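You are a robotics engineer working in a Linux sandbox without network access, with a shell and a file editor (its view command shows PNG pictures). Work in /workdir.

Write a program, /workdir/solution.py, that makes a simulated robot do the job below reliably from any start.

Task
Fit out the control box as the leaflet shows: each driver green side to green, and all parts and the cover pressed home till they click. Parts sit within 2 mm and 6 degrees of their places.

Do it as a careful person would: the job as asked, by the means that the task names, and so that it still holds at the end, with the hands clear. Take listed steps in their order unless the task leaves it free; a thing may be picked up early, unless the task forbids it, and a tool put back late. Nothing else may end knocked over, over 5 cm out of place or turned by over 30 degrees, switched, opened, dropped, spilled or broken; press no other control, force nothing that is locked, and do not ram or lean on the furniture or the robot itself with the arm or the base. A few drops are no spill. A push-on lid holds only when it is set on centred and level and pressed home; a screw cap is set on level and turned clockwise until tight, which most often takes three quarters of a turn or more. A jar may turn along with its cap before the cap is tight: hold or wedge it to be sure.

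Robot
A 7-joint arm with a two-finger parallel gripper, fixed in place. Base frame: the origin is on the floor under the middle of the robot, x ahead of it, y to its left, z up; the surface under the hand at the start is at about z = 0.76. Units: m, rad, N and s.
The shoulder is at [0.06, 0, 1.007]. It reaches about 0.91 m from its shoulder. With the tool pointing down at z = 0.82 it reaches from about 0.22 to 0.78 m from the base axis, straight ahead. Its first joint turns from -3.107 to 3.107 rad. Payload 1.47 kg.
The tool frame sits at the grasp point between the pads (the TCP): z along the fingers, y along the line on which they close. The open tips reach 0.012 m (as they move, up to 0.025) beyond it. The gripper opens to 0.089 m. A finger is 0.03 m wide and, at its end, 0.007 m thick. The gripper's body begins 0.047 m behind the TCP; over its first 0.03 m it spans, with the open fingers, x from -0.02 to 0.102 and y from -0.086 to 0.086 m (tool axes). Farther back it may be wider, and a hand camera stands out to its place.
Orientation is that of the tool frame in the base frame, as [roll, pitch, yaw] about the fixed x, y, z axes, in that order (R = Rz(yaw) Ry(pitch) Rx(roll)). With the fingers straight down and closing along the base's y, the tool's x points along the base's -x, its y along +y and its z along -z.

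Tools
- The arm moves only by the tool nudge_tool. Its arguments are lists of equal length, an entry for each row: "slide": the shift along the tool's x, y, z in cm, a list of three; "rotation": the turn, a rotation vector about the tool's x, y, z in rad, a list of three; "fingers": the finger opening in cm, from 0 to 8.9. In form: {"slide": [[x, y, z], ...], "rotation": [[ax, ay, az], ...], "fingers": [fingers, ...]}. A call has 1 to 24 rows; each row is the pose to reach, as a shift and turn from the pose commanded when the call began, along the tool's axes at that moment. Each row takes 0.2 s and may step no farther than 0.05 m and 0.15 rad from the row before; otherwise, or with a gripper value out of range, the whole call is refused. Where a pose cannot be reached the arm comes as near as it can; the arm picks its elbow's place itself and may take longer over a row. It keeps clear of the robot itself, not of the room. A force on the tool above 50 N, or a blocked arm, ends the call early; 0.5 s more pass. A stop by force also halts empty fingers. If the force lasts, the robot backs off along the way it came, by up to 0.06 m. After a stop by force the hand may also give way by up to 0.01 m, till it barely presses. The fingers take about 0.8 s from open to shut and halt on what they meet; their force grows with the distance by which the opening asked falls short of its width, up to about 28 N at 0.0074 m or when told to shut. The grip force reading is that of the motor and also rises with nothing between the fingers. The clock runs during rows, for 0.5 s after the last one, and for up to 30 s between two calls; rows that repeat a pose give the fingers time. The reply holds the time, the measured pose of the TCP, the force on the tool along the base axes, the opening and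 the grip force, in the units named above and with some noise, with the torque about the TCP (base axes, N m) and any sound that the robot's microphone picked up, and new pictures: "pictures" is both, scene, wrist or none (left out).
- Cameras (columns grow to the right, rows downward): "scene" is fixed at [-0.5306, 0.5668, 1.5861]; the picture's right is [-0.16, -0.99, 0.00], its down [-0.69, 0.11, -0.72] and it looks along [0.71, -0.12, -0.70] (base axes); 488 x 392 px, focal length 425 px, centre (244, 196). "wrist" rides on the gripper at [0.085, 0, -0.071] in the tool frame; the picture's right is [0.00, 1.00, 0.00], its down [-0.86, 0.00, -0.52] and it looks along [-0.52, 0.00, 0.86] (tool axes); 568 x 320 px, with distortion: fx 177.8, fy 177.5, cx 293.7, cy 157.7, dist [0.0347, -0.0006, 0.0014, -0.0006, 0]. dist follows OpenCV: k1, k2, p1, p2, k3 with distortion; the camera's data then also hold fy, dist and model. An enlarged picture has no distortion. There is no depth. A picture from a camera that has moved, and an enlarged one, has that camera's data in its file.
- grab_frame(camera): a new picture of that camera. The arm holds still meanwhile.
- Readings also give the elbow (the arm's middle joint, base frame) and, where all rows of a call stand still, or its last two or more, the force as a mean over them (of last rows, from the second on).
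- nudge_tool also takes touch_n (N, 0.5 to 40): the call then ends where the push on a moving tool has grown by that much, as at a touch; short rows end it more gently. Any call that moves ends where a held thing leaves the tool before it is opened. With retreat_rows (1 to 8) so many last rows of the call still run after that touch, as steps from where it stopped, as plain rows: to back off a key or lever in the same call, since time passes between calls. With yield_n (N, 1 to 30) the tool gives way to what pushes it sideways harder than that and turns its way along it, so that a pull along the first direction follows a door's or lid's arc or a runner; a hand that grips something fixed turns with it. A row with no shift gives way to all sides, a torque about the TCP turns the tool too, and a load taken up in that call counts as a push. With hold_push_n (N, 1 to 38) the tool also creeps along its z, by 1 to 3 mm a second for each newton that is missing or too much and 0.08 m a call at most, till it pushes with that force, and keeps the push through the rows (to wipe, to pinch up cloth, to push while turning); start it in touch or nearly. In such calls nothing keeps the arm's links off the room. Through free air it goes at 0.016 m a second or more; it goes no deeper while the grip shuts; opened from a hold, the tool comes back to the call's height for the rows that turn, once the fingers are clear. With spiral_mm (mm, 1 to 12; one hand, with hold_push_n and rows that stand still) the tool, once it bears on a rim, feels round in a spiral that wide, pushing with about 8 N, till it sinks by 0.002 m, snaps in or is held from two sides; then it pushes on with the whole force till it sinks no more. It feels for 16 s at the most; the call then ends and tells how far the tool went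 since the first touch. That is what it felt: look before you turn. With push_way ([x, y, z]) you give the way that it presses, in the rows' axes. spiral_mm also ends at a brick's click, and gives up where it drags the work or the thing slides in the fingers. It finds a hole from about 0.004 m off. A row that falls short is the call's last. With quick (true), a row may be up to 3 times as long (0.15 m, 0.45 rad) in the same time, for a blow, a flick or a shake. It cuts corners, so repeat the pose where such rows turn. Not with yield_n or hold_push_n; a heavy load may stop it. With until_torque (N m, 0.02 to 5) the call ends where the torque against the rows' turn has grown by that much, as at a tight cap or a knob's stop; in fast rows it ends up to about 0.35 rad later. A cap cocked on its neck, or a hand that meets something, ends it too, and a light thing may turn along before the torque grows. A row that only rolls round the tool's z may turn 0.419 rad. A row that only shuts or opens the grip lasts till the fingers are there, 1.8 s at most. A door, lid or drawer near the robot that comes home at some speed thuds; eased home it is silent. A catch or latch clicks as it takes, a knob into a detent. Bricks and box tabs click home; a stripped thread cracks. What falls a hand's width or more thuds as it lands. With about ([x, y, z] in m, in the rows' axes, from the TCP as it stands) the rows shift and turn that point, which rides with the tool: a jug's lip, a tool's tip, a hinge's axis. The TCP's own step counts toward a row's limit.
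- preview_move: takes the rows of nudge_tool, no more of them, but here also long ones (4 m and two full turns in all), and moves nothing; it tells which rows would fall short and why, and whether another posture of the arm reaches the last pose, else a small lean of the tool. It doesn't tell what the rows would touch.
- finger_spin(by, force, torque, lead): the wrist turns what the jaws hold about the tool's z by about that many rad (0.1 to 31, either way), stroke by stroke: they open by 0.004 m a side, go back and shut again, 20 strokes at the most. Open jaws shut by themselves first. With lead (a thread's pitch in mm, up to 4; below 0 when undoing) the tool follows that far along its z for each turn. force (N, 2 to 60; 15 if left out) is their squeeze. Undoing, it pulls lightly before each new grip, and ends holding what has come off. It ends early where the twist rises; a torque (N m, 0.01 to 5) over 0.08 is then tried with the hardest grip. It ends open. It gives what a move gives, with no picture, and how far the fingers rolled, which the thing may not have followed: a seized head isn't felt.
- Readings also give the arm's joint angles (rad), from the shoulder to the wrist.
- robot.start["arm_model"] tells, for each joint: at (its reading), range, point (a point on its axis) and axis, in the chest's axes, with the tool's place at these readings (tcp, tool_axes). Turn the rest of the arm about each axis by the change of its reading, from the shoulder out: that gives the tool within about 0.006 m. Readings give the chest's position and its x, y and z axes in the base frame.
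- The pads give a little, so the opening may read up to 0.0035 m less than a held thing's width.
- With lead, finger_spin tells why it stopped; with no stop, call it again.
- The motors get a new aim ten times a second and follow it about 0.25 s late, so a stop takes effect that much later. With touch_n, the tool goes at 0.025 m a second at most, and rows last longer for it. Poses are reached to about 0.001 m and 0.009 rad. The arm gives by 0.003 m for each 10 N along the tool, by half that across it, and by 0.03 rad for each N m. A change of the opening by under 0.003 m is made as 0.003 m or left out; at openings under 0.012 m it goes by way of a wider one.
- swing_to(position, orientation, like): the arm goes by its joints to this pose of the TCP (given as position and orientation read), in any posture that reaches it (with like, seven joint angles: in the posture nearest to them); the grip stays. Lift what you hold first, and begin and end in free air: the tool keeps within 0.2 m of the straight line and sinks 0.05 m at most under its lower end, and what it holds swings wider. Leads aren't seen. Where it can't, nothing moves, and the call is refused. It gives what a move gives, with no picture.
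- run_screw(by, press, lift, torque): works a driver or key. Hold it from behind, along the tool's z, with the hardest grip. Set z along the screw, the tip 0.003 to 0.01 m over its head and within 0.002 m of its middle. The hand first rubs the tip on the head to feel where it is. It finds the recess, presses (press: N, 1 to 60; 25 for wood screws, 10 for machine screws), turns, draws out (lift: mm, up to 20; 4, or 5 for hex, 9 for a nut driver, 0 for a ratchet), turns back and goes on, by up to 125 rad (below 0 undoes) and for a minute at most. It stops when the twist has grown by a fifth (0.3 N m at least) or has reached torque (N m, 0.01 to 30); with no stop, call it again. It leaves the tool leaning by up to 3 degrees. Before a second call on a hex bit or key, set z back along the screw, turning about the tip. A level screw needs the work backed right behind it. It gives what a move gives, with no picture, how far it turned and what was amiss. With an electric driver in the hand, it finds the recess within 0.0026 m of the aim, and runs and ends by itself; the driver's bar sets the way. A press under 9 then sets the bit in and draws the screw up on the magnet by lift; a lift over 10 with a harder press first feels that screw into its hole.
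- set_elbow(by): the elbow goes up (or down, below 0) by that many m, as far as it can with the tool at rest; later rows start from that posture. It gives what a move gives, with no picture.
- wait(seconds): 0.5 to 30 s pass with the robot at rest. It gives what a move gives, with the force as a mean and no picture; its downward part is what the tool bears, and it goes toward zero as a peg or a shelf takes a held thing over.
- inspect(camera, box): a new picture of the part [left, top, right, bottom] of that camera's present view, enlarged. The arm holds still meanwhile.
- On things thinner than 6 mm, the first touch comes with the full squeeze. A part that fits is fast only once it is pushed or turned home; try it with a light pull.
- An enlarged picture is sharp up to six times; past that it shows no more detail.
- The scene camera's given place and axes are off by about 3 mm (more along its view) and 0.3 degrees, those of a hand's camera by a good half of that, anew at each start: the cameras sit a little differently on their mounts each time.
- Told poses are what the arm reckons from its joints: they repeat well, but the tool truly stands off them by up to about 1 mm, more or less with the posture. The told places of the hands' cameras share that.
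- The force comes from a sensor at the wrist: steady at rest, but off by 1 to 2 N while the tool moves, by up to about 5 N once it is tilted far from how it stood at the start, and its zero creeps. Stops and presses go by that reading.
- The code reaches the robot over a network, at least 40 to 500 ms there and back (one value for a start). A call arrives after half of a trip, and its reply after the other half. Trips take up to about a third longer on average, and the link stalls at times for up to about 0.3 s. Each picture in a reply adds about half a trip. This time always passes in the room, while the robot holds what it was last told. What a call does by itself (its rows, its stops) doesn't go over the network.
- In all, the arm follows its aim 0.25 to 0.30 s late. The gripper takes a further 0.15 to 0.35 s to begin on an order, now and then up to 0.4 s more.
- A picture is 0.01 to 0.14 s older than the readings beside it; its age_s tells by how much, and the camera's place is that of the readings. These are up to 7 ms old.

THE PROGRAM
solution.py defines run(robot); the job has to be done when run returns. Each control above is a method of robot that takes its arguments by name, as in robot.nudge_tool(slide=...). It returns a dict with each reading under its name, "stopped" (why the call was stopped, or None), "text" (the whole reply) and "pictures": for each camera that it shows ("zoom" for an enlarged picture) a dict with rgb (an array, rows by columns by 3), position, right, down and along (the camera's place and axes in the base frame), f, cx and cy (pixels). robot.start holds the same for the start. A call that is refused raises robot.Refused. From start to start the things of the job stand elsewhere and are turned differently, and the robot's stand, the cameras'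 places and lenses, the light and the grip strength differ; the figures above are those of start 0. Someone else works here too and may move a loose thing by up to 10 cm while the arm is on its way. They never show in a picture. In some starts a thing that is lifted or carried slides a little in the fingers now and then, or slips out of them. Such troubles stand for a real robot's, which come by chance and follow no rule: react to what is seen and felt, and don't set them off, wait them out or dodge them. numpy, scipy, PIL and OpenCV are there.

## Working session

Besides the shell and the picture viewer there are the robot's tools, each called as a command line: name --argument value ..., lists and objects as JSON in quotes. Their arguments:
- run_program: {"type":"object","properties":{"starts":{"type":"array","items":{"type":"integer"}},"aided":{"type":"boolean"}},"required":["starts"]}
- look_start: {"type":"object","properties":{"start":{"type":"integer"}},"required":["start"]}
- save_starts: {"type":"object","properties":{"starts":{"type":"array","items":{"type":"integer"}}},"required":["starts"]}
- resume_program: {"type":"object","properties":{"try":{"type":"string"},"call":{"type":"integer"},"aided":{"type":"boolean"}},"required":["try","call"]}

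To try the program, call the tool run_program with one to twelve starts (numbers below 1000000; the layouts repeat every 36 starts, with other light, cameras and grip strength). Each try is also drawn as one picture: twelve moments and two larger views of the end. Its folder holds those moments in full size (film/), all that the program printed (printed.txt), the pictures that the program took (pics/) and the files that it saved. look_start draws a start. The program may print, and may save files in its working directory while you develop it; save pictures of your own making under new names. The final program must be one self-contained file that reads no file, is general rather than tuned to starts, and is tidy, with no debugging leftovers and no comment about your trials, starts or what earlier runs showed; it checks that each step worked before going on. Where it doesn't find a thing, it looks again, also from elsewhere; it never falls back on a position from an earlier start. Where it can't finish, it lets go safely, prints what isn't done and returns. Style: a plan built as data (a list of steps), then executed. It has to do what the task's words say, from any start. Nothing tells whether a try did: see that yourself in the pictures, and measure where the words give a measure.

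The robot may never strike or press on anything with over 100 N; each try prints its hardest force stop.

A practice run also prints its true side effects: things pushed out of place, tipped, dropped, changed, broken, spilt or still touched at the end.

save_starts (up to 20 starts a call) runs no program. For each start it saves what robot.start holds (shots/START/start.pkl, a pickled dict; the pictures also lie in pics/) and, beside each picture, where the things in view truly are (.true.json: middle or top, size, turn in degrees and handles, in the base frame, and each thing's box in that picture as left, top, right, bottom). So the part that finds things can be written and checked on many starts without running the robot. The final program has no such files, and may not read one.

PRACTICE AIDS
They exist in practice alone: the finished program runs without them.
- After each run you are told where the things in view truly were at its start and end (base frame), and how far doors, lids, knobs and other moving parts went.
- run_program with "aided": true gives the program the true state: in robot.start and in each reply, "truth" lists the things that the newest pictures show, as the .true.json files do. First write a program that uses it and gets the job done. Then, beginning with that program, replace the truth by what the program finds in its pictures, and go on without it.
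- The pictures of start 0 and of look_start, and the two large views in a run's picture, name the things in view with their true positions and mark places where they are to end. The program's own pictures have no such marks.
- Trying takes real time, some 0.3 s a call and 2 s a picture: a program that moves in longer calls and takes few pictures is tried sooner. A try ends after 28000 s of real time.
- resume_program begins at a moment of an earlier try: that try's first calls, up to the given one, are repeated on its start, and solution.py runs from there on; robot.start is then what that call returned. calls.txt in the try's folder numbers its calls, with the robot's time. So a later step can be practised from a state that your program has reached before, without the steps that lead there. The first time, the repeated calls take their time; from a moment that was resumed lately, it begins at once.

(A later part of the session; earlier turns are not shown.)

```bash
cd /workdir; cat src/c_vision.py
```

```text
# ---------------------------------------------------------------- pictures

# Each colour: middle and half width of its hue (degrees), then ranges of saturation and brightness.
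COLOURS = {
    "purple": (274, 22, 0.33, 2, 0.1, 2),
    "red": (357, 11, 0.55, 2, 0.25, 2),
    "yellow": (51, 10, 0.5, 2, 0.5, 2),
    "blue": (219, 16, 0.45, 2, 0.15, 2),
    "green": (120, 34, 0.42, 2, 0.2, 2),
    "board": (150, 24, 0.4, 2, 0.06, 0.5),
    "black": (0, 200, -1, 0.5, -1, 0.36),
    "dark": (0, 200, -1, 2, -1, 0.17),
    "white": (0, 200, -1, 0.27, 0.45, 2),
    "smoke": (24, 30, 0.1, 0.58, 0.2, 0.62),
    "tan": (25, 9, 0.53, 0.9, 0.35, 2),
    "pink": (332, 26, 0.12, 0.5, 0.35, 2),
}
# Colours close to the bench's: ranges of hue and richness, counted from the wood nearby.
NEAR_WOOD = {"wood": (-9, 8, -0.18, 0.13), "orange": (-13, 9, 0.13, 2), "brass": (8, 38, -0.4, 0.15)}


def within(value, low, high, blur):
    return np.clip(np.minimum(value - low, high - value) / (2 * blur) + 0.5, 0, 1)


def camera_pose(picture):
    pose = shift(1000 * np.array(picture["position"]))
    pose[:3, :3] = Rotation.from_matrix(np.array([picture[k] for k in ("right", "down", "along")]).T).as_matrix()
    return pose


class View:
    """A picture without distortion, with the camera's pose and the things known to be in its way."""

    def __init__(self, picture, told, mount, others=()):
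        self.told, self.pose, self.others = told, told @ mount, others
        self.focal, self.centre = picture["f"], np.array([picture["cx"], picture["cy"]]) - 0.5
        self.rgb = cv2.GaussianBlur(picture["rgb"].astype(np.float32) / 255, (0, 0), 0.7)
        self.tones = np.sqrt(self.rgb)
        hue, self.saturation, self.brightness = cv2.split(cv2.cvtColor(self.rgb, cv2.COLOR_RGB2HSV))
        self.hue = hue - 18 * (self.brightness - 0.7)
        self.maps = {}

    @property
    def eye(self):
        return self.pose[:3, 3]

    def colour(self, name):
        """For each pixel, from 0 to 1, how well it fits a colour."""
        if name not in self.maps:
            self.maps[name] = self.classify(name)
        return self.maps[name]

    def beyond_wood(self, values, usual):
        """How far the values lie above those of the wood around each pixel."""
        tan = self.colour("tan")
        return values - (cv2.blur(values * tan, (151, 151)) + 0.03 * usual) / (cv2.blur(tan, (151, 151)) + 0.03)

    def classify(self, name):
        if name == "ground":
            return np.maximum(self.colour("wood"), self.colour("pink"))
        if name in NEAR_WOOD:
            hue = self.beyond_wood(self.hue, 25)
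            richness = self.beyond_wood(self.saturation + 0.3 * self.brightness, 0.88)
            return (within(hue, *NEAR_WOOD[name][:2], 2.5) * within(richness, *NEAR_WOOD[name][2:], 0.04)
                    * (1 - self.colour("dark")))
        middle, half, *ranges = COLOURS[name]
        fits = (within(wrap(self.hue - middle, 360), -half, half, 3) * within(self.saturation, *ranges[:2], 0.06)
                * within(self.brightness, *ranges[2:], 0.05))
        return np.maximum(fits, self.colour("dark")) if name == "black" else fits

    def evidence(self, name):
        """For each pixel, how much it speaks for (1) or against (-1) a surface of that colour."""
        if (name,) not in self.maps:
            other = (1 - self.colour("ground")) * (0.45 + 0.7 * self.colour("dark"))
            self.maps[name,] = np.maximum(2 * self.colour(name), other) - 1
        return self.maps[name,]

    def project(self, points):
        seen = (points - self.eye) @ self.pose[:3, :3]
        return seen[..., :2] / np.maximum(seen[..., 2:], 1e-3) * self.focal + self.centre

    def rays(self, pixels):
        slopes = (np.asarray(pixels) - self.centre) / self.focal
        return np.concatenate([slopes, np.ones_like(slopes[..., :1])], -1) @ self.pose[:3, :3].T

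    def on_plane(self, pixels, height):
        rays = self.rays(pixels)
        return self.eye + rays * (height - self.eye[2]) / rays[..., 2:]

    def shows(self, points):
        pixels = self.project(points)
        return ((pixels > 2) & (pixels < np.array(self.rgb.shape[1::-1]) - 3)).all(-1)

    def outline(self, shape, pose):
        """A picture that is 1 within a thing's outline, and a little beyond."""
        hull = cv2.convexHull(np.int32(np.clip(self.project(carry(pose, shape.corners)), -9999, 9999)))
        return cv2.polylines(cv2.fillConvexPoly(np.zeros_like(self.hue), hull, 1.0), [hull], True, 1.0, 4)

    def uncovered(self, name):
        """A colour where it doesn't belong to one of the known things."""
        known = [self.outline(shape, pose) for shape, pose in self.others if name in shape.colours]
        return self.colour(name) * (1 - np.max(known + [np.zeros_like(self.hue)], 0))

    def sample(self, image, points):
        """The image's values where a table of points is seen; 0 outside the picture."""
        pixels = self.project(points).astype(np.float32)
        return cv2.remap(image, pixels[..., 0], pixels[..., 1], cv2.INTER_LINEAR)


# ---------------------------------------------------------------- fitting shapes to pictures

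Matches = namedtuple("Matches", "points normals offsets weights")


def depth_of(things, eye, rays):
    """Distance, in ray lengths, to the nearest of some (shape, pose) pairs."""
    hits = [shape.cast(carry(inverse(pose), eye), rays @ pose[:3, :3])[0] for shape, pose in things]
    return np.min(hits + [np.full(len(rays), np.inf)], 0)


def visible_edges(view, shape, pose):
    """Points on the edges in sight: place, direction, normal, and the colours on both sides."""
    eye = carry(inverse(pose), view.eye)
    rays = shape.edge_points - eye
    normals = np.cross(shape.edge_ways, unit(rays))
    keep = np.flatnonzero(view.shows(carry(pose, shape.edge_points)) & (np.linalg.norm(normals, axis=1) > 0.3))
    keep = keep[shape.cast(eye, rays[keep])[0] > 0.9997]
    rays, normals, ways = rays[keep], unit(normals[keep]), shape.edge_ways[keep]
    colours, faces, clear = [], [], True
    for side in (-0.25, 0.25):
        _, block, face = shape.cast(eye, rays + side * normals)
        colours.append(np.where(block < 0, -1, shape.colour[block]))
        faces.append(face)
        clear &= depth_of(view.others, view.eye, (rays + 3 * side * normals) @ pose[:3, :3].T) > 1
    keep = clear & ((colours[0] != colours[1]) | ((faces[0] != faces[1]) & (colours[0] >= 0)))
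    return (carry(pose, eye + rays[keep]), ways[keep] @ pose[:3, :3].T, normals[keep] @ pose[:3, :3].T,
            colours[0][keep], colours[1][keep])


def match_edges(view, shape, pose, reach):
    """How far, across each edge in sight, the best fitting edge of the picture lies."""
    points, ways, normals, before, after = visible_edges(view, shape, pose)
    if not len(points):
        return Matches(points, normals, np.zeros(0), np.zeros(0))
    pixel = np.linalg.norm(points.mean(0) - view.eye) / view.focal
    step = max(pixel / 2, reach / 14)
    count = max(int(reach / step), 2)
    offsets = np.arange(-count - 5, count + 6) * step
    lines = points[:, None] + offsets[:, None] * normals[:, None]
    tones = sum(view.sample(view.tones, lines + k * pixel * ways[:, None]) for k in (-2, 0, 2)) / 3
    slope = np.linalg.norm(tones[:, 5:-3] - tones[:, 3:-5], axis=2)
    fits = np.array([view.sample(view.colour(name), lines) for name in shape.colours])
    rows = np.arange(len(points))
    one, other = fits[before, rows], fits[after, rows]
    one, other = np.where(before[:, None] < 0, 1 - other, one), np.where(after[:, None] < 0, 1 - one, other)
    agree = (0.3 + np.maximum(one[:, :-10], one[:, 2:-8])) * (0.3 + np.maximum(other[:, 10:], other[:, 8:-2])) / 1.69
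    left, middle, right = slope[:, :-2], slope[:, 1:-1], slope[:, 2:]
    quality = ((middle >= left) & (middle >= right)) * middle / (middle + 0.03) * agree
    best = (quality * np.exp(-(offsets[5:-5] / max(reach, 2 * step)) ** 2)).argmax(1)
    left, middle, right = left[rows, best], middle[rows, best], right[rows, best]
    found = offsets[best + 5] + step * np.clip((right - left) / (2 * (2 * middle - left - right) + 1e-6), -1, 1)
    return Matches(points, normals, found, quality[rows, best] * np.where(before == after, 0.4, 1))


def motion_rows(matches, frame):
    """How each match's offset changes with a small shift and turn along and about a frame's axes."""
    normals = matches.normals @ frame[:3, :3]
    return np.c_[normals, np.cross(carry(inverse(frame), matches.points), normals)]


def robust_step(rows, offsets, weights, scale, slack, drift):
    """The small motion that best explains the offsets, held back by a prior of the given slack."""
    step, prior = np.zeros(rows.shape[1]), 1 / np.asarray(slack, float) ** 2
    for _ in range(5):
        trust = weights / (1 + ((offsets - rows @ step) / scale) ** 2) / (4 * scale) ** 2
        step = np.linalg.solve((rows.T * trust) @ rows + np.diag(prior), (rows.T * trust) @ offsets - prior * drift)
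    return step


def moved(pose, step):
    return pose @ shift(step[:3]) @ turn(step[3:])


FREE = (20, 20, 20, 0.5, 0.5, 0.5)
RESTING = (20, 20, 0.5, 1e-4, 1e-4, 0.5)
FLAT = (20, 20, 0.01, 1e-4, 1e-4, 0.5)


def fit(shape, pose, views, reaches, slack=FREE, level=False):
    """The pose near the given one at which the shape's edges lie on those of the pictures.

    The slack says how freely it may shift and turn, in its own axes or else in the room's.
    """
    drift = np.zeros(6)
    for reach in reaches:
        matches = Matches(*map(np.concatenate, zip(*[match_edges(v, shape, pose, reach) for v in views])))
        frame = shift(carry(pose, shape.middle)) if level else pose @ shift(shape.middle)
        step = robust_step(motion_rows(matches, frame), matches.offsets, matches.weights, reach / 3, slack, drift)
        pose, drift = moved(frame, step) @ inverse(frame) @ pose, drift + step
    return pose


def support(shape, pose, views, reach=0.6):
    """How well, from 0 to 1, the pictures bear out the shape's edges."""
    matches = Matches(*map(np.concatenate, zip(*[match_edges(v, shape, pose, reach) for v in views])))
    return (matches.weights * np.exp(-(matches.offsets / (0.7 * reach)) ** 2)).sum() / (len(matches.weights) + 10)


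def facing(eye, point):
    """A frame at a point with its z away from the eye."""
    frame = shift(point)
    along = unit(point - eye)
    across = unit(np.cross(along, X if abs(along[0]) < 0.9 else Y))
    frame[:3, :3] = np.array([across, np.cross(along, across), along]).T
    return frame


def square(count, pitch):
    steps = (np.arange(count) - (count - 1) / 2) * pitch
    return sheet(steps, steps, 0)


def colour_score(shape, pose, view):
    """The evidence for the shape's colours, summed over its outline, per mm squared."""
    pitch = shape.radius / 16
    points = carry(facing(view.eye, carry(pose, shape.middle)), square(34, pitch))
    rays = (points - view.eye).reshape(-1, 3)
    hit, block, _ = shape.cast(carry(inverse(pose), view.eye), rays @ pose[:3, :3])
    seen = np.flatnonzero(np.isfinite(hit) & view.shows(view.eye + rays))
    values = np.array([view.sample(view.evidence(name), points).ravel() for name in shape.colours])
    return values[shape.colour[block[seen]], seen].sum() * pitch ** 2


@lru_cache(None)
def portraits(shape):
    """Small pictures of a shape's colours from all round, and the frames that they were drawn in."""
    k = np.arange(200) + 0.5
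    up = 1 - k / 100
    ways = np.c_[np.sqrt(1 - up ** 2) * np.cos(2.4 * k), np.sqrt(1 - up ** 2) * np.sin(2.4 * k), up]
    frames, pictures = [], []
    for eye in shape.middle + 175 * ways:
        frames.append(facing(eye, shape.middle))
        _, block, _ = shape.cast(eye, carry(frames[-1], square(48, shape.radius / 24)).reshape(-1, 3) - eye)
        colours = np.where(block < 0, -1, shape.colour[block]).reshape(24, 2, 24, 2)
        pictures.append([(colours == c).mean((1, 3)) for c in range(len(shape.colours))])
    return frames, np.array(pictures, np.float32).reshape(len(frames), -1)


def rough_poses(shape, view, near, count):
    """The unlike poses, near a point, in which the shape's colours fit the picture best."""
    frames, pictures = portraits(shape)
    pitch, slide = shape.radius / 12, 8
    maps = [cv2.GaussianBlur(view.evidence(name), (0, 0), 1.2) for name in shape.colours]
    found = []
    for roll in np.arange(36) * np.pi / 18:
        frame = facing(view.eye, near) @ turn(roll * Z)
        patch = np.array([view.sample(m, carry(frame, square(24 + 2 * slide, pitch))) for m in maps])
        windows = sliding_window_view(patch, (24, 24), (1, 2)).transpose(1, 2, 0, 3, 4)
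        scores = pictures @ windows.reshape(-1, pictures.shape[1]).T
        for k in np.argsort(-scores.max(1))[:12]:
            offset = (np.array(divmod(scores[k].argmax(), 2 * slide + 1)) - slide) * pitch
            found.append((scores[k].max(), frame @ shift([*offset, 0]) @ inverse(frames[k])))
    poses = []
    for _, pose in sorted(found, key=lambda f: -f[0]):
        if len(poses) < count and all(np.trace(pose[:3, :3].T @ p[:3, :3]) < 2.85 for p in poses):
            poses.append(pose)
    return poses


def share_of_colour(shape, pose, view, colour):
    """How much of the colour seen around a shape lies within its outline."""
    points = carry(facing(view.eye, carry(pose, shape.middle)), square(50, shape.radius / 16))
    rays = (points - view.eye).reshape(-1, 3)
    seen = view.sample(view.uncovered(colour), points).ravel()
    return seen[np.isfinite(depth_of([(shape, pose)], view.eye, rays))].sum() / (seen.sum() + 10)


def find_pose(shape, views, near, things, expected=None):
    """How well the pictures show a loose part near a point, among known things, and its pose."""
    def along_sight(pose, view, floor):
        way = unit(carry(pose, shape.middle) - view.eye)
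        return shift(way * (floor - shape.lowest(pose)) / way[2]) @ pose

    def rated(pose, slack, bonus):
        pose = fit(shape, pose, views, (2.5, 1.8, 1.2, 0.8), slack, level=True)
        corners = carry(pose, shape.corners)
        sunk = np.clip((surface(things, corners) - corners[:, 2]).max() - 1.5, 0, 5)
        return bonus * support(shape, pose, views) - 0.04 * sunk, pose

    def tried(pose, view):
        floor = surface(things, carry(pose, [shape.middle]))[0]
        rest = along_sight(shape.settled(pose, shape.lowest(pose)), view, floor)
        return [rated(pose, FREE, 1), rated(rest, RESTING, 1.15)]

    results = [] if expected is None else [rated(expected, RESTING, 1.5)]
    lowest = surface(things, near + square(3, 12).reshape(-1, 3)).min()
    for view in views:
        for pose in rough_poses(shape, view, near, 4):
            poses = [along_sight(pose, view, lowest + rise) for rise in (0, 3, 6, 10, 15, 20, 26)]
            results += tried(max(poses, key=lambda p: sum(colour_score(shape, p, v) for v in views)), view)
    dice = np.random.default_rng(0)
    for k in range(24):
        results.sort(key=lambda result: -result[0])
        pose = results[k % 3][1]
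        pose = shift(dice.normal(0, (0.8, 0.8, 2))) @ turn_about(carry(pose, shape.middle), dice.normal(0, 0.1, 3)) @ pose
        results += tried(pose, views[k % 2])
    return max(results, key=lambda result: result[0])


def peaks(scores, spacing, count):
    """The indices of the highest points of a map, each some way from the others."""
    scores, found = scores.copy(), []
    for _ in range(count):
        i, j = np.unravel_index(scores.argmax(), scores.shape)
        found.append((i, j))
        scores[max(i - spacing, 0):i + spacing + 1, max(j - spacing, 0):j + spacing + 1] = -np.inf
    return found


def standing_poses(shape, view, grid, count):
    """The likeliest poses of a big thing on the bench, within a grid of points 4 mm apart."""
    raised = grid + Z * 0.75 * shape.hi[:, 2].max()
    maps = [view.sample(view.evidence(name), raised) for name in shape.colours]
    maps.append(0.5 * view.sample(view.colour("ground") - 0.5, grid))
    margin, eye = int(shape.radius / 4) + 2, 3000 * Z
    maps = [np.pad(m, margin) for m in maps]
    yaws, scores = np.arange(72) * np.pi / 36, []
    for yaw in yaws:
        points = carry(turn(-yaw * Z), square(2 * margin + 1, 4))
        block = shape.cast(eye, points.reshape(-1, 3) - eye)[1].reshape(points.shape[:2])
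        colours = np.where(block < 0, len(shape.colours), shape.colour[block])
        colours[np.linalg.norm(points, axis=2) > 4 * margin] = -1
        scores.append(sum(cv2.matchTemplate(m, np.float32(colours == k), cv2.TM_CCORR) for k, m in enumerate(maps)))
    scores, grid_yaw = np.array(scores), heading(grid[1, 0] - grid[0, 0])
    return [shift(grid[i, j]) @ turn(Z * (grid_yaw + yaws[scores[:, i, j].argmax()]))
            for i, j in peaks(scores.max(0), 15, count)]


def spots(view, colour, grid):
    """Part-sized patches of a colour within a grid of points 2 mm apart, as (score, place) pairs."""
    seen = view.sample(view.uncovered(colour), grid)
    _, patch, sizes, _ = cv2.connectedComponentsWithStats(cv2.dilate(np.uint8(seen > 0.5), np.ones((2, 2))))
    seen[(patch > 0) & (sizes[patch, 2:4].max(2) > 22)] *= 0.2
    radii = 2 * np.linalg.norm(square(29, 1), axis=2)
    ring = within(radii, 19, 27, 1)
    scores = (cv2.filter2D(seen, -1, 4 * within(radii, -9, 13, 4))
              * (0.15 + cv2.filter2D(view.sample(view.colour("ground"), grid), -1, ring / ring.sum()) ** 2))
    return [(scores[p], grid[p]) for p in peaks(scores, 9, 6) if scores[p] > 8]


def front_edge(view):
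    """A frame on the bench's front edge, x pointing into the bench, and the edge's contrast."""
    chroma = view.saturation * within(view.hue, 10, 40, 3)
    lines = sheet(np.arange(250, 760, 4), np.arange(-450, 451, 10), BENCH)
    found = []
    for angle in np.radians(np.arange(-80, 81)):
        points = carry(turn(angle * Z), lines)
        values, seen = view.sample(chroma, points), view.shows(points)
        step = ((values[3:] - values[:-3]) * (seen[3:] & seen[:-3])).mean(1)
        found.append((step.max(), angle, 256 + 4 * step.argmax()))
    contrast, angle, distance = max(found)
    return turn(angle * Z) @ shift([distance, 0, BENCH]), contrast


def calibrate(shape, pose, views):
    """The error of the camera's mount, found together with the pose of a thing on the bench."""
    mount, drift = np.eye(4), np.zeros(12)
    slack = FLAT + (2, 2, 3, 0.004, 0.004, 0.004)
    for reach in (5, 4, 3, 2, 1.5, 1, 0.8, 0.6):
        rows, offsets, weights = [], [], []
        for view in views:
            view.pose = view.told @ mount
            matches = match_edges(view, shape, pose, reach)
            rows.append(np.c_[motion_rows(matches, pose), -motion_rows(matches, view.pose)])
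            offsets.append(matches.offsets)
            weights.append(matches.weights / 4)
        step = robust_step(*map(np.concatenate, (rows, offsets, weights)), reach / 3, slack, drift)
        pose, mount, drift = moved(pose, step[:6]), moved(mount, step[6:]), drift + step
    return pose, mount
```

```bash
cd /workdir; cat src/d_arm.py
```

```text
# ---------------------------------------------------------------- the arm

CAMERA = np.array([85.0, 0.0, -71.0])
TIP = np.array([0.0, 0.0, 24.7])
WRIST = np.array([0.0, 0.0, -247.0])
NOTHING = np.zeros((0, 3))


def tool_axes(yaw, tilt=0.0):
    """Fingers down, the camera toward `yaw`; a positive tilt raises the camera."""
    return turn(Z * (yaw + np.pi)) @ turn(Y * tilt) @ np.diag([-1.0, 1, -1, 1])


def tool_at(point, axes, anchor=TIP):
    """The pose with these axes that has a point of the tool at a point of the room."""
    return shift(point - carry(axes, anchor)) @ axes


def finger_points(opening):
    """Points on the outline of the fingers' ends."""
    tips = lattice(np.linspace(-15, 15, 9), opening / 2 + np.array([0, 3.5, 7]), [TIP[2]])
    rest = lattice([-15, 0, 15], [opening / 2 + 8], [14]), lattice([-15, 0, 15], [opening / 2 + 15], [0])
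    one = np.concatenate([tips, *rest])
    return np.r_[one, one * [1, -1, 1]]


def fingers_shape(opening):
    half = opening / 2
    return Shape([block for side in (-1, 1) for block in (
        (-15, 15, side * half, side * (half + 7), -30, TIP[2], "black"),
        (-15, 15, side * half, side * (half + 15), -40, 5, "black"))], 50)


BODY_POINTS = np.concatenate([lattice([-15, 15], [-55, 55], [-25]),
                              lattice([-22, 20, 60, 104], [-88, -45, 0, 45, 88], [-47]),
                              lattice([-60, 0, 100], [-65, 65], [-125]), lattice([-70, 70], [-70, 70], [-215])])


def glide(start, goal, spin=None, pace=30.0):
    """Poses that take the fingertips straight to the goal, turning by `spin` about the vertical."""
    if spin is None:
        spin = wrap(heading(goal[:3, 1]) - heading(start[:3, 1]))
    rest = turn_vector(inverse(start) @ turn(-spin * Z) @ goal)
    first, last = carry(start, TIP), carry(goal, TIP)
    angle = abs(spin) + np.linalg.norm(rest)
    count = int(max((np.linalg.norm(last - first) + 25 * angle) / pace, angle / 0.125)) + 1
    return [tool_at(first + s * (last - first), turn(s * spin * Z) @ axes_of(start) @ turn(s * rest))
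            for s in np.arange(1, count + 1) / count]


class Arm:
    """The robot's controls in mm, with the newest readings."""

    def __init__(self, robot):
        self.robot = robot
        start = robot.start
        self.shoulder = 1000 * (start["chest position"] + start["arm_model"]["point"][1] @ np.array(start["chest axes"]))
        self.opening = 89.0
        self.clicks = 0
        self.read(start)
        self.lens = start["pictures"]["wrist"]
        self.camera = inverse(self.pose) @ camera_pose(self.lens)
        self.mount = np.eye(4)

    def read(self, reply):
        self.pose = shift(1000 * np.array(reply["position"]))
        self.pose[:3, :3] = Rotation.from_euler("xyz", reply["orientation"]).as_matrix()
        self.aim = self.pose
        self.tip = carry(self.pose, TIP)
        self.joints = np.array(reply["joint angles"])
        self.width = 1000 * reply["gripper_width"]
        self.force = np.array(reply["contact_force"])
        self.clicks += bool(re.search("heard:.*(snap|click)", reply["text"]))
        return reply["stopped"]

    def look(self, point=None, size=0.0, others=()):
        """A picture of the wrist camera: all of it, or `size` mm high around a point."""
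        half = middle = whole = np.array(self.lens["rgb"].shape[1::-1]) / 2
        if point is not None:
            seen = carry(inverse(self.pose @ self.camera), point)
            slope = np.clip(seen[:2] / max(seen[2], 1), -2, 2)
            bulge = 1 + self.lens["dist"][0] * slope @ slope
            half = whole * np.clip(size * self.lens["f"] / max(seen[2], 1) / (2 * whole[1]), 0.15, 1)
            middle = np.clip((self.lens["cx"], self.lens["cy"]) + self.lens["f"] * bulge * slope, half, 2 * whole - half)
        reply = self.robot.inspect(camera="wrist", box=[int(v) for v in (*(middle - half), *(middle + half))])
        return View(reply["pictures"]["zoom"], self.pose @ self.camera, self.mount, others)

    def nudge(self, poses, **options):
        """One call's rows; tells whether a touch that was asked for ended it."""
        steps = [inverse(self.aim) @ pose for pose in poses]
        stopped = self.read(self.robot.nudge_tool(
            slide=[(s[:3, 3] / 10).tolist() for s in steps], rotation=[turn_vector(s).tolist() for s in steps],
            fingers=[self.opening / 10] * len(steps), **options))
        miss = inverse(poses[-1]) @ self.pose
        if stopped and not (options and "force" in stopped):
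            raise Trouble(stopped.split(";")[0])
        if not stopped and np.linalg.norm(miss[:3, 3]) > 40:
            raise Trouble("the arm fell short")
        # The joints move in small steps, so after a short move the aim is a better guide than the reading.
        if not stopped and np.linalg.norm(miss[:3, 3]) < 1.2 and np.linalg.norm(steps[-1][:3, 3]) < 40:
            self.aim = moved(poses[-1], 0.3 * np.r_[miss[:3, 3], turn_vector(miss)])
        return bool(stopped)

    def follow(self, poses, **options):
        poses = list(poses) + poses[-1:] * 2
        while poses:
            count = 16 if len(poses) > 20 else 20
            if self.nudge(glide(self.aim, poses[0], pace=45)[:4] + poses[1:count], **options):
                return True
            poses = poses[count:]
        return False

    def move(self, goal, pace=30.0):
        self.follow(glide(self.aim, goal, pace=pace))

    def rise(self, by):
        self.move(shift(by * Z) @ self.aim, pace=15)

    def rise_to(self, height):
        if self.tip[2] < BENCH + height:
            self.move(shift(Z * (BENCH + height - self.tip[2])) @ self.aim)

    def lift_elbow(self):
        self.read(self.robot.set_elbow(by=0.2))

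    def grip(self, opening):
        self.opening = opening
        self.follow([self.aim] * 2)

    def feel(self, goal, force=3.0):
        """Go straight to the goal, slower toward the end; tells whether a touch came first."""
        length = np.linalg.norm(goal[:3, 3] - self.aim[:3, 3])
        near = shift(unit(self.aim[:3, 3] - goal[:3, 3]) * min(length, 7)) @ goal
        return self.follow(glide(self.aim, near, pace=3.5) + glide(near, goal, pace=1.2), touch_n=force)

    def bear_down(self, upright, zero):
        """Push a little harder, keeping the tool as it stood and side forces off the work."""
        lever, force = self.tip - self.shoulder, self.force - zero
        inward = unit(lever * [1, 1, 0]) * lever[2] / gap(self.tip, self.shoulder) * (force[2] > 2)
        righting = turn_about(carry(self.aim, TIP), 0.5 * turn_vector(upright @ inverse(self.pose)))
        goal = shift((2.5 if force[2] < 38 else 1.2) * (inward - Z) + 0.15 * force * [1, 1, 0]) @ righting @ self.aim
        self.follow([goal])
        self.aim = goal

    def press(self, limit, travel, balk=None):
        """Press down from a touch till it clicks, then ease off. Tells whether it did, and how far the tool sank.

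        It also ends at the force `limit`, after `travel` mm, or at the force `balk` if nothing gives.
        """
        upright, zero, clicks = self.pose, self.force * [1, 1, 0], self.clicks
        self.bear_down(upright, zero)
        top = self.tip[2]
        for _ in range(40):
            sunk = top - self.tip[2]
            if self.clicks > clicks or np.linalg.norm(self.force) > limit or sunk > travel:
                break
            if balk and self.force[2] > balk and sunk < 0.55:
                break
            self.bear_down(upright, zero)
        sunk = top - self.tip[2]
        self.move(self.pose, pace=10)
        return self.clicks > clicks, sunk

    def bearing(self, pose):
        return heading(carry(pose, -150 * Z) - self.shoulder)

    def twist(self, pose):
        """How far the camera is turned from pointing away from the robot."""
        return wrap(heading(pose[:3, 1]) + np.pi / 2 - self.bearing(pose))

    def strain(self, pose):
        """A cost for stretching the arm and twisting the wrist; over 100 where it can't be done."""
        reach, twist = np.linalg.norm(carry(pose, WRIST) - self.shoulder), abs(self.twist(pose))
        return max(reach - 690, 0) / 12 + 100 * max(reach - 724, 0) + 0.08 * twist ** 2 + 10 * max(twist - 2.75, 0)

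    def spin_to(self, goal):
        """The turn about the vertical that reaches the goal without running the wrist into its stop."""
        now = self.twist(self.pose)
        if abs(now + self.joints[6]) > 4.5:
            now -= 2 * np.pi * np.sign(now)
        return self.twist(goal) - now + wrap(self.bearing(goal) - self.bearing(self.pose))
```

```bash
cd /workdir; cat src/e_room.py
```

```text
# ---------------------------------------------------------------- the bench and what is on it

class Room:
    """What is known of the bench, and how to move over it without touching anything."""

    def __init__(self, arm):
        self.arm = arm
        self.edge = None
        self.poses = {}
        self.fitted = []
        self.views = []
        self.details = []
        self.emptied = []
        self.doubted = []

    def parts(self):
        """The parts in the box, as (shape, pose) pairs."""
        return [(part.shape, self.poses[BOX] @ part.seat) for part in self.fitted]

    def things(self):
        return [*self.poses.items(), *self.parts()]

    def remember(self, view, more=()):
        """Note which of a picture's rays end on the bench or on a known thing."""
        view.clear = cv2.erode(cv2.medianBlur(view.colour("ground"), 3), np.ones((2, 2)))
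        for shape, pose in [*self.things(), *more]:
            if shape is not TRAY:
                view.clear = np.maximum(view.clear, view.outline(shape, pose))
        return view

    def risk(self, points, views, margin):
        """For each row of points, how many come near a known thing or were never seen to be clear."""
        flat = points.reshape(-1, 3)
        near = np.zeros(len(flat))
        for shape, pose in self.things():
            local = carry(inverse(pose), flat)
            close = np.linalg.norm(local - shape.middle, axis=1) < shape.radius + margin
            near[close] = np.maximum(near[close], np.clip(1.5 - 1.5 * shape.distance(local[close]) / margin, 0, 2))
        height = np.maximum(points[..., 2:] - BENCH - margin, 0)
        clear = (self.depth(points) < 12) | (height[..., 0] > 290)
        for view, share in product(views, (0, 0.5, 1)):
            column = points * [1, 1, 0] + Z * (BENCH + share * height)
            clear = np.maximum(clear, view.sample(view.clear, column))
        return (2 * near.reshape(clear.shape) + np.clip(1.6 - 2 * clear, 0, 1)).sum(1)

    def depth(self, points):
        """How far the points lie behind the bench's front edge."""
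        return carry(inverse(self.edge), points)[..., 0]

    def body_risk(self, poses, extra=NOTHING):
        points = np.r_[BODY_POINTS, extra]
        return self.risk(np.array([carry(pose, points) for pose in poses]), self.views, 8)

    def best(self, poses, costs, extra=NOTHING):
        """The index of the pose that is easiest to reach and least likely to touch anything."""
        strains = np.array([self.arm.strain(pose) for pose in poses])
        if strains.min() > 100:
            raise Trouble("out of reach")
        return (costs + np.where(strains > 100, np.inf, strains) + self.body_risk(poses, extra)).argmin()

    def route(self, goal, height, back, early):
        """Up to a height, across and down; `back` toward the robot, with this share of the turn made first."""
        arm, spin = self.arm, self.arm.spin_to(goal)
        up, over = (shift(Z * max(0, BENCH + height - carry(p, TIP)[2])) @ p for p in (arm.aim, goal))
        blend = [up] + glide(up, over, spin)
        middle = (carry(up, TIP) + carry(over, TIP)) / 2 - back * self.edge[:3, 0]
        via = tool_at(middle, axes_of(blend[int(early * (len(blend) - 1))]))
        first = wrap(heading(via[:3, 1]) - heading(up[:3, 1]) - early * spin) + early * spin
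        return glide(arm.aim, up) + glide(up, via, first) + glide(via, over, spin - first) + glide(over, goal)

    def travel(self, goal, load=NOTHING):
        """Go to the goal by the lowest way that is clear; a load stays over the bench."""
        arm = self.arm
        extra = np.r_[lattice([-16, 16], np.array([-1, 1]) * (arm.width / 2 + 10), [TIP[2] + 6]), load]
        hang = carry(goal, TIP)[2] - carry(goal, extra)[:, 2].min()
        heights = (20, 45, 75, 130, 320) if gap(arm.tip, carry(goal, TIP)) < 70 else (70, 130, 320)
        ways = product(heights, (0,) if len(load) else (0, 120), (0.5, 0, 1))
        least, chosen = np.inf, None
        for cost, (height, back, early) in sorted((0.01 * w[0] + 0.02 * w[1] + 0.3 * (w[2] != 0.5), w) for w in ways):
            if cost < least - 0.2:
                route = self.route(goal, height + hang, back, early)
                cost += self.body_risk(route, extra).sum() + max(0, max(map(arm.strain, route)) - 12 - arm.strain(goal))
                least, chosen = min((least, chosen), (cost, route), key=lambda pair: pair[0])
        arm.follow(chosen)

    def stand_over(self, point, offsets, yaw=None, spins=(0, -0.5, 0.5, -1, 1, -1.5, 1.5, -2, 2), tilt=0.0, unlike=None):
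        """Go to where a point lies at one of some offsets in the tool's frame, to see it unlike from another eye."""
        bearing = heading(point - self.arm.shoulder)
        yaw = bearing if yaw is None else yaw
        poses, costs = [], []
        for offset, spin, lean, rise in product(offsets, spins, (0, 0.15, 0.3, 0.45, 0.6), (0, 40)):
            axes = turn(-lean * level(bearing + np.pi / 2)) @ tool_axes(yaw + spin, tilt)
            poses.append(tool_at(point, axes, offset + Z * rise))
            costs.append(abs(spin) + 2 * lean + rise / 20)
            if unlike is not None:
                apart = np.linalg.norm(unit(carry(poses[-1], CAMERA) - point) - unit(unlike - point))
                costs[-1] += 20 * max(0.5 - apart, 0)
        self.travel(poses[self.best(poses, costs, finger_points(self.arm.width)[::4])])

    def grid(self, pitch, height, depth=(0, 340)):
        """Points on the stretch of bench where the things of the job may lie."""
        return carry(self.edge, sheet(np.arange(*depth, pitch), np.arange(-800, 800, pitch), height))

    # ------------------------------------------------------------ the big things

    def overview(self):
        """Find the bench's front edge and, roughly, the box, the cover and the tray."""
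        arm = self.arm
        for bearing in (0, 0.6, -0.6):
            arm.rise_to(400)
            goal = tool_at(590 * level(bearing) + Z * (BENCH + 520), tool_axes(bearing, 0.4), CAMERA)
            arm.follow(glide(arm.aim, goal, arm.spin_to(goal)))
            arm.lift_elbow()
            view = arm.look()
            self.edge, contrast = front_edge(view)
            for shape in (BOX, COVER, TRAY):
                pose = standing_poses(shape, view, self.grid(4, 0, (40, 330)), 1)[0]
                self.poses[shape] = fit(shape, pose, [view], (8, 6, 4, 3), FLAT)
            if contrast > 0.1 and support(BOX, self.poses[BOX], [view], 3) > 0.1:
                self.views = [self.remember(view)]
                return
        raise Trouble("the control box is nowhere to be seen")

    def measure_box(self):
        """Fit the box from three sides, which also tells how the camera sits on the hand."""
        arm, middle = self.arm, carry(self.poses[BOX], BOX.middle)
        views = []
        for spin, tilt in ((0.9, 0), (0, 0.3), (-0.9, 0)):
            self.stand_over(middle, [(35, 0, 115)], heading(middle) + spin, (0, -0.3, 0.3, -0.6, 0.6), tilt)
            views.append(arm.look(middle, 165))
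            self.views.append(self.remember(arm.look()))
        pose, mount = calibrate(BOX, self.poses[BOX], views)
        if min(support(BOX, pose, [view], 1) for view in views) < 0.2:
            raise Trouble("the box is not where it was seen")
        self.poses[BOX], arm.mount = pose, mount
        for view in self.views + self.details:
            view.pose = view.told @ mount
        trays = [fit(TRAY, self.poses[TRAY] @ turn(flip * Z), self.details, (5, 3, 2, 1.5), FLAT) for flip in (0, np.pi)]
        self.poses[TRAY] = max(trays, key=lambda tray: support(TRAY, tray, self.details, 1.5))

    def locate(self, shape):
        """Find the box or the cover anew, since somebody may have moved it."""
        arm, near = self.arm, self.poses[shape][:3, 3]
        self.stand_over(near, [(45, 0, 250)])
        view = arm.look(near, 380)
        poses = [self.poses[shape]] + standing_poses(shape, view, near + square(64, 4), 2)
        poses = [fit(shape, pose, [view], (6, 4, 3, 2), FLAT) for pose in poses]
        pose = max(poses, key=lambda p: colour_score(shape, p, view))
        middle, views = carry(pose, shape.middle), []
        self.poses[shape] = pose
        for offset in ((70, 0, 130), (0, 30, 140)):
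            self.stand_over(middle, [offset])
            views.append(arm.look(middle, 200))
        self.poses[shape] = fit(shape, pose, views, (4, 3, 2, 1.5, 1), FLAT)
        if support(shape, self.poses[shape], views, 1.5) < 0.15:
            self.overview()
            raise Trouble("the box or its cover is not where it was seen")
        return self.poses[shape]

    # ------------------------------------------------------------ the loose parts

    def scan(self, spot):
        """Two pictures from above that show the bench from front to back around a spot."""
        self.stand_over(spot, [(-20, 0, 345)], heading(self.edge[:3, 0]), (0,), 0.2)
        self.keep(self.arm.look())
        return [self.arm.look(spot + way * self.edge[:3, 0], 230, self.parts()) for way in (-85, 85)]

    def keep(self, view):
        """Add a wide picture to the first few and the last few."""
        self.views = self.views[:6] + self.views[6:][-3:] + [self.remember(view)]

    def survey(self, stations=(-60, 230)):
        """Scan the bench at stations along its edge, counted from the box."""
        along = carry(inverse(self.edge), self.poses[BOX][:3, 3])[1]
        self.emptied = []
        self.details = [view for station in stations for view in self.scan(carry(self.edge, [170, along + station, 0]))]

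    def patches(self, colour, views, grid):
        """Patches of a colour as (score, place) pairs, with less weight on those that proved to be something else."""
        found = []
        for view in views:
            for score, place in spots(view, colour, grid):
                rise = surface(self.things(), place[None])[0] + 8 - place[2]
                place = place + (view.eye - place) * rise / (view.eye[2] - place[2])
                found.append((score * 0.25 ** sum(gap(place, other) < 22 for other in self.doubted), place))
        return found

    def sightings(self, colour, near=None):
        """Where a colour shows, the likeliest first: in the survey, or else in a new scan around a point."""
        if near is None:
            found = [spot for spot in self.patches(colour, self.details, self.grid(2, 8))
                     if all(gap(spot[1], other) > 16 for other in self.emptied)]
        else:
            spot = near * [1, 1, 0] + Z * BENCH
            found = self.patches(colour, self.scan(spot), spot + 8 * Z + square(160, 2))
            found = [(score / (50 + gap(place, near)), place) for score, place in found]
        places = []
        for _, place in sorted(found, key=lambda spot: -spot[0]):
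            if all(gap(place, other) > 16 for other in places):
                places.append(place)
        return places

    def close_look(self, colour, near):
        """Two close pictures of a part that should lie near a point, and the point made better."""
        arm = self.arm
        doubts = sum(gap(near, other) < 22 for other in self.doubted)
        self.stand_over(near, [(60, 0, 100)], heading(near - arm.shoulder) + 1.3 * np.sin(2 * doubts))
        self.keep(arm.look())
        found = self.patches(colour, [arm.look(near, 120, self.parts())], near + square(50, 2))
        if not found:
            return None, near
        near = max(found, key=lambda spot: spot[0] / (15 + gap(spot[1], near)))[1]
        first = arm.look(near, 80, self.parts())
        offsets = [(-10, 30, 100), (-10, -30, 100), (45, 85, 95), (45, -85, 95)]
        self.stand_over(near, offsets, heading(arm.pose[:3, 0]), (0, -0.4, 0.4), unlike=first.eye)
        return [first, arm.look(near, 80, self.parts())], near
```

```bash
cd /workdir; cat src/f_hand.py
```

```text
# ---------------------------------------------------------------- handling

SIDE_TILT = 1.38
Grasp = namedtuple("Grasp", "tool opening width cheeks")


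def grip_axes(across, lean=0.0):
    """Tool axes that close along a direction and point down, but for a lean about that direction."""
    down = unit(across * across[2] - Z)
    axes = np.eye(4)
    axes[:3, :3] = np.array([np.cross(across, down), across, down]).T
    return axes @ turn(-lean * Y)


def side_pose(corner, yaw):
    """The hand on its side, with the lower corner of the fingertips at a point."""
    return tool_at(corner, tool_axes(yaw, SIDE_TILT), TIP - 15 * X)


def coverage(tool, cheeks):
    """The share of the worse covered of two faces that lies between the fingers."""
    x, _, z = carry(inverse(tool), cheeks).transpose(2, 0, 1)
    return (np.clip(15 - np.abs(x), 0, 1) * np.clip(TIP[2] - z, 0, 1)).mean(1).min()


class Hand:
    """Finding loose parts, gripping them, turning them upright and setting them down."""

    def __init__(self, arm, room):
        self.arm, self.room = arm, room
        self.stage = None
        self.grasp = None
        self.held = None
        self.start_afresh()

    def start_afresh(self):
        """Forget the part that was handled last."""
        self.last_seen = None
        self.fresh = []
        self.failed = []
        self.room.doubted = []

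    # ------------------------------------------------------------ finding

    def examine(self, part, near, expected):
        """How surely the part lies near a point, and its pose."""
        room = self.room
        views, near = room.close_look(part.colour, near)
        if not views:
            return 0, None
        score, pose = find_pose(part.shape, views, near, room.things(), expected)
        self.fresh = [room.remember(view, [(part.shape, pose)]) for view in views]
        if any(np.linalg.norm(pose[:3, 3] - seat[:3, 3]) < 8 for _, seat in room.parts()):
            return 0, None
        return score * (0.4 + 0.6 * max(share_of_colour(part.shape, pose, v, part.colour) for v in views)), pose

    def places(self, colour):
        """Places to look for a part: where it was, around there, and then all over the bench."""
        room = self.room
        if self.last_seen is None:
            self.last_seen = next(iter(room.sightings(colour)), None)
        if self.last_seen is not None:
            yield self.last_seen
            yield from room.sightings(colour, self.last_seen)[:2]
        yield from room.sightings(colour)[:1]
        for stations in ((-60, 230), (-460, -220, 60, 320)):
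            room.survey(stations)
            yield from room.sightings(colour)[:3]

    def find(self, part, expected=None):
        """The pose of a loose part."""
        for place in self.places(part.colour):
            score, pose = self.examine(part, place, expected)
            self.room.emptied.append(place)
            if score > 0.28:
                self.last_seen = carry(pose, part.shape.middle)
                return pose
            if pose is not None:
                self.room.doubted.append(carry(pose, part.shape.middle))
        raise Trouble(f"the {part.name} is nowhere to be seen")

    # ------------------------------------------------------------ gripping

    def choose(self, options):
        """The best of some (grasp, cost) pairs, sparing those like the ones that have failed."""
        if not options:
            raise Trouble("the fingers have no room")
        grasps, costs = zip(*options)
        fingers = np.array([carry(g.tool, finger_points(g.opening)) for g in grasps])
        costs = costs + 0.6 * self.room.risk(fingers, self.fresh or self.room.views, 1.5)
        for tool in self.failed:
            costs += [4 * np.exp(-(gap(g.tool[:3, 3], tool[:3, 3]) / 6) ** 2) for g in grasps]
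        return grasps[self.room.best([g.tool for g in grasps], costs)]

    def close_on(self, grasp, pose, overshoot=0.0):
        """Come straight down from just above a grasp and shut the fingers."""
        arm = self.arm
        arm.grip(grasp.opening)
        if arm.feel(shift(-overshoot * Z) @ grasp.tool):
            arm.rise(0.3)
        self.failed.append(grasp.tool)
        if arm.pose[2, 3] - grasp.tool[2, 3] > 2.5 and coverage(arm.pose, grasp.cheeks) < 0.3:
            raise Trouble("the fingers came down on something")
        self.grasp = grasp
        arm.grip(0)
        self.check_hold()
        self.held = inverse(arm.pose) @ pose
        self.held[1, 3] -= carry(inverse(arm.pose), grasp.cheeks)[..., 1].mean()
        self.failed.pop()

    def check_hold(self):
        if abs(self.arm.width - self.grasp.width + 0.5) > 2:
            raise Trouble("the fingers don't hold it as they should")

    def load(self, shape):
        """Points around the held thing, in the tool's frame."""
        return carry(self.held, lattice(*zip(shape.lo.min(0), shape.hi.max(0))))

    def take_from_above(self, options, pose, overshoot=0.0):
        grasp = self.choose(list(options))
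        self.room.travel(shift(32 * Z) @ grasp.tool)
        self.close_on(grasp, pose, overshoot)

    def top_grasps(self, part, pose):
        """Ways to take a lying part from above, with their costs."""
        shape, things = part.shape, self.room.things()
        for axis, sign, margin in product(range(3), (1, -1), (5, 2.5)):
            across, cheeks = sign * pose[:3, axis], carry(pose, shape.cheeks(axis))
            if abs(across[2]) > 0.65:
                continue
            if abs(across[2]) < 0.04:
                across = unit(across * [1, 1, 0])
            width = np.ptp(shape.corners[:, axis])
            opening, middle = width + 2 * margin, cheeks.mean((0, 1))
            tips = lattice(np.linspace(-16, 16, 9), np.linspace(-1, 1, 9) * (opening / 2 + 8), [TIP[2]])
            spare = np.clip(0.15 * (middle[2] - shape.lowest(pose)), 0.6, 2)
            down = grip_axes(across)[:3, 2]
            for lean, slide in product(np.arange(-4, 5) * 0.15, (0, -4, 4, -8, 8, -12, 12, -16, 16)):
                axes = grip_axes(across, lean)
                tool = tool_at(middle + slide * unit(axes[:3, 0] * [1, 1, 0]), axes)
                points = carry(tool, tips)
                tool = shift(down * ((points[:, 2] - surface(things, points)).min() - spare) / -down[2]) @ tool
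                covered = coverage(tool, cheeks)
                if covered > 0.25:
                    cost = (1, 0, 3)[axis] + 3 * abs(lean) + 6 * (1 - covered) + (5 - margin) / 2 + abs(slide) / 12
                    yield Grasp(tool, opening, width, cheeks), cost

    def seat_cost(self, tool):
        """The cost of working at a socket so: the camera should have the box in view, the fingers room."""
        room = self.room
        box, fingers = room.poses[BOX], carry(tool, finger_points(20))
        outward = np.clip(carry(inverse(box), tool[:3, 3])[0] / 15, -3, 3) * (tool[:3, 0] @ box[:3, 0])
        return outward + sum(20 * (shape.distance(carry(inverse(pose), fingers)).min() < 3) for shape, pose in room.parts())

    def upright_grasps(self, part, pose):
        """Ways to take a standing part by its ends so that it can be put on its socket."""
        seat = self.room.poses[BOX] @ part.seat
        cheeks, width = carry(pose, part.shape.cheeks(1)), np.ptp(part.shape.corners[:, 1])
        for sign, lean in product((1, -1), (0, -0.08, 0.08)):
            grip = tool_at(Z * (0.8 + 15 * abs(lean)), grip_axes(sign * Y, lean))
            cost = self.arm.strain(seat @ grip) + self.room.body_risk([seat @ grip])[0] + self.seat_cost(seat @ grip)
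            yield Grasp(pose @ grip, width + 10, width, cheeks), cost + 20 * abs(lean)

    # ------------------------------------------------------------ turning upright

    def choose_stage(self):
        """A clear spot at the front edge, with x along the way that the hand points to grip from the side."""
        arm, room = self.arm, self.room
        stages, poses, costs = [], [], []
        for along, depth, slant in product(range(-700, 700, 20), (50, 62), np.arange(-0.9, 1, 0.15)):
            stage = room.edge @ shift([depth, along, 0]) @ turn(slant * Z)
            spot, yaw = stage[:3, 3], heading(stage[:3, 0])
            across, reach = abs(wrap(yaw - heading(spot - arm.shoulder))), gap(spot, arm.shoulder)
            if across > 1 and 430 < reach < 715:
                stages.append(stage)
                poses.append(side_pose(spot, yaw))
                costs.append(2 * abs(across - 1.15) + 2 * abs(slant) + reach / 300 + (62 - depth) / 30)
        ring = np.array([radius * level(a) for radius in (20, 38) for a in np.arange(16) * np.pi / 8])
        behind = lattice([45, 80, 115, 150], [-80, -40, 0, 40, 80], [30])
        around = np.array([carry(stage, np.r_[ring + 8 * Z, behind]) for stage in stages])
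        self.stage = stages[room.best(poses, costs + room.risk(around, room.views, 14))]

    def side_axes(self, pose):
        """The level axis of a part to grip it across, and the way to come at it, its top first."""
        axis = 1 if abs(pose[2, 1]) < abs(pose[2, 0]) + 0.3 else 0
        way = unit(np.cross(pose[:3, axis], Z))
        return axis, way * (-1 if way @ (pose[:3, 2] - 0.3 * self.stage[:3, 0]) > 0 else 1)

    def on_stage(self, pose):
        axis, way = self.side_axes(pose)
        return gap(pose[:3, 3], self.stage[:3, 3]) < 22 and way @ self.stage[:3, 0] > 0.96 and abs(pose[2, axis]) < 0.12

    def take_from_side(self, part, pose):
        """Grip a part on the stage with the hand on its side, and bring the hand upright."""
        arm, shape = self.arm, part.shape
        axis, way = self.side_axes(pose)
        cheeks, width = carry(pose, shape.cheeks(axis)), np.ptp(shape.corners[:, axis])
        corner = pose[:3, 3] + 10 * way
        if abs(pose[2, 2]) < 0.7:
            # Where the plane through the part at the height of its bite meets the bench.
            corner = carry(pose, part.bite * Z)
            corner += way * (way @ pose[:3, 2]) * pose[2, 2] * (corner[2] - BENCH)
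        corner[2] = BENCH + 0.6
        grasp = Grasp(side_pose(corner, heading(way)), width + 12, width, cheeks)
        self.room.travel(tool_at(corner + 55 * Z, tool_axes(heading(way))))
        arm.move(shift(32 * Z) @ grasp.tool)
        self.close_on(grasp, pose, 2.5)
        self.straighten()
        self.check_hold()

    def straighten(self):
        """Bring the fingers to point down, rising as they turn."""
        arm = self.arm
        arm.rise(27)
        arm.move(tool_at(arm.tip + 25 * Z, tool_axes(heading(arm.pose[:3, 1]) + np.pi / 2)))
        arm.lift_elbow()

    def set_down(self, part, goals):
        """Put the held part down in the best of some (pose, cost) pairs, and give that pose."""
        arm, shape = self.arm, part.shape
        poses, costs, tools = [], [], []
        for (goal, cost), rock in product(goals, np.arange(-3, 4) * 0.07):
            pose = turn_about(goal[:3, 3], rock * (goal @ inverse(self.held))[:3, 1]) @ goal
            tool = pose @ inverse(self.held)
            fingers = carry(tool, finger_points(arm.width))[:, 2].min()
            tools.append(shift(Z * (BENCH - min(fingers, shape.lowest(pose)))) @ tool)
            poses.append(goal)
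            costs.append(cost + 10 * abs(rock) + 0.8 * max(shape.lowest(pose) - fingers + 1, 0))
        best = self.room.best(tools, costs)
        self.room.travel(shift(16 * Z) @ tools[best], self.load(shape))
        arm.feel(shift(-3 * Z) @ tools[best])
        self.let_go()
        self.last_seen = carry(poses[best], shape.middle)
        return poses[best]

    def let_go(self):
        self.arm.grip(self.grasp.width + 9)
        self.held = None
        self.arm.rise(35)

    def lay_on_stage(self, part, pose):
        """Set the held part down so that its top faces the hand that will come from the side."""
        rest = part.shape.settled(pose)
        rest = shift((self.stage[:3, 3] - rest[:3, 3]) * [1, 1, 0]) @ rest
        swing = heading(self.stage[:3, 0]) - heading(self.side_axes(rest)[1])
        return self.set_down(part, [(turn_about(rest[:3, 3], swing * Z) @ rest, 0)])

    def stand_on_stage(self, part):
        """Set the held part down as it now hangs, turned whichever way suits the hand."""
        rest = part.shape.settled(self.arm.pose @ self.held)
        rest = shift((self.stage[:3, 3] + 10 * self.room.edge[:3, 0] - rest[:3, 3]) * [1, 1, 0]) @ rest
        return self.set_down(part, [(turn_about(rest[:3, 3], swing * Z) @ rest, abs(swing))
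                                    for swing in np.arange(-4, 5) * 0.4])

    def take_upright(self, part, pose):
        """Handle a loose part until it hangs in the fingers with its pins down."""
        for _ in range(7):
            if pose[2, 2] > 0.97:
                self.take_from_above(self.upright_grasps(part, pose), pose)
                return
            if self.on_stage(pose):
                self.take_from_side(part, pose)
                if not part.keyed and self.held[2, 2] < -0.9 and abs(self.held[1, 1]) > 0.9:
                    return
                expected = self.stand_on_stage(part)
            else:
                thin = np.ptp(carry(pose, part.shape.corners)[:, 2]) < 8
                self.take_from_above(self.top_grasps(part, pose), pose, 2.5 * thin)
                expected = self.lay_on_stage(part, pose)
            pose = self.find(part, expected)
        raise Trouble(f"the {part.name} won't stay upright")

    def see_held(self, shape):
        """Measure where a part sits in the fingers, in which it may have slid; gives the camera's place."""
        arm = self.arm
        pose = arm.pose @ self.held
        view = arm.look(carry(pose, shape.middle), 52, [(fingers_shape(self.grasp.width), arm.pose)])
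        results = []
        for slide, rock in product((0, -1.5, 1.5, 3, 5, 7, 9), (0, -0.12, 0.12)):
            start = shift(-slide * Z) @ pose @ turn(rock * Y)
            found = fit(shape, start, [view], (2.5, 1.8, 1.2, 0.8, 0.5), (1.5, 1, 1.5, 0.02, 0.1, 0.02))
            results.append((support(shape, found, [view]) - 0.03 * bool(slide or rock) - 0.004 * slide, found))
        self.held = inverse(arm.pose) @ max(results, key=lambda result: result[0])[1]
        return view.eye

    # ------------------------------------------------------------ after a mishap

    def put_aside(self):
        """Lower whatever is in the fingers onto a clear spot: a part onto the stage, the cover where it stood."""
        arm = self.arm
        arm.rise(15)
        if COVER in self.room.poses:
            goal = tool_at(self.stage[:3, 3] + 10 * self.room.edge[:3, 0], axes_of(arm.pose))
        else:
            goal = self.grasp.tool
        self.room.travel(shift(35 * Z) @ goal, lattice([-20, 20], [-20, 20], [TIP[2] + (20 if COVER in self.room.poses else 50)]))
        arm.feel(shift(-2 * Z) @ goal)

    def recover(self):
        """Get the hand upright, empty and clear, and note where a held thing was left."""
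        arm = self.arm
        if arm.pose[2, 2] > -0.75:
            self.straighten()
        if self.held is not None:
            if arm.width > 1.5:
                self.put_aside()
            self.last_seen, self.held = arm.tip * [1, 1, 0] + Z * (BENCH + 8), None
        arm.grip(max(arm.width + 9, 30) if arm.opening == 0 else arm.opening)
        arm.rise(40)
```

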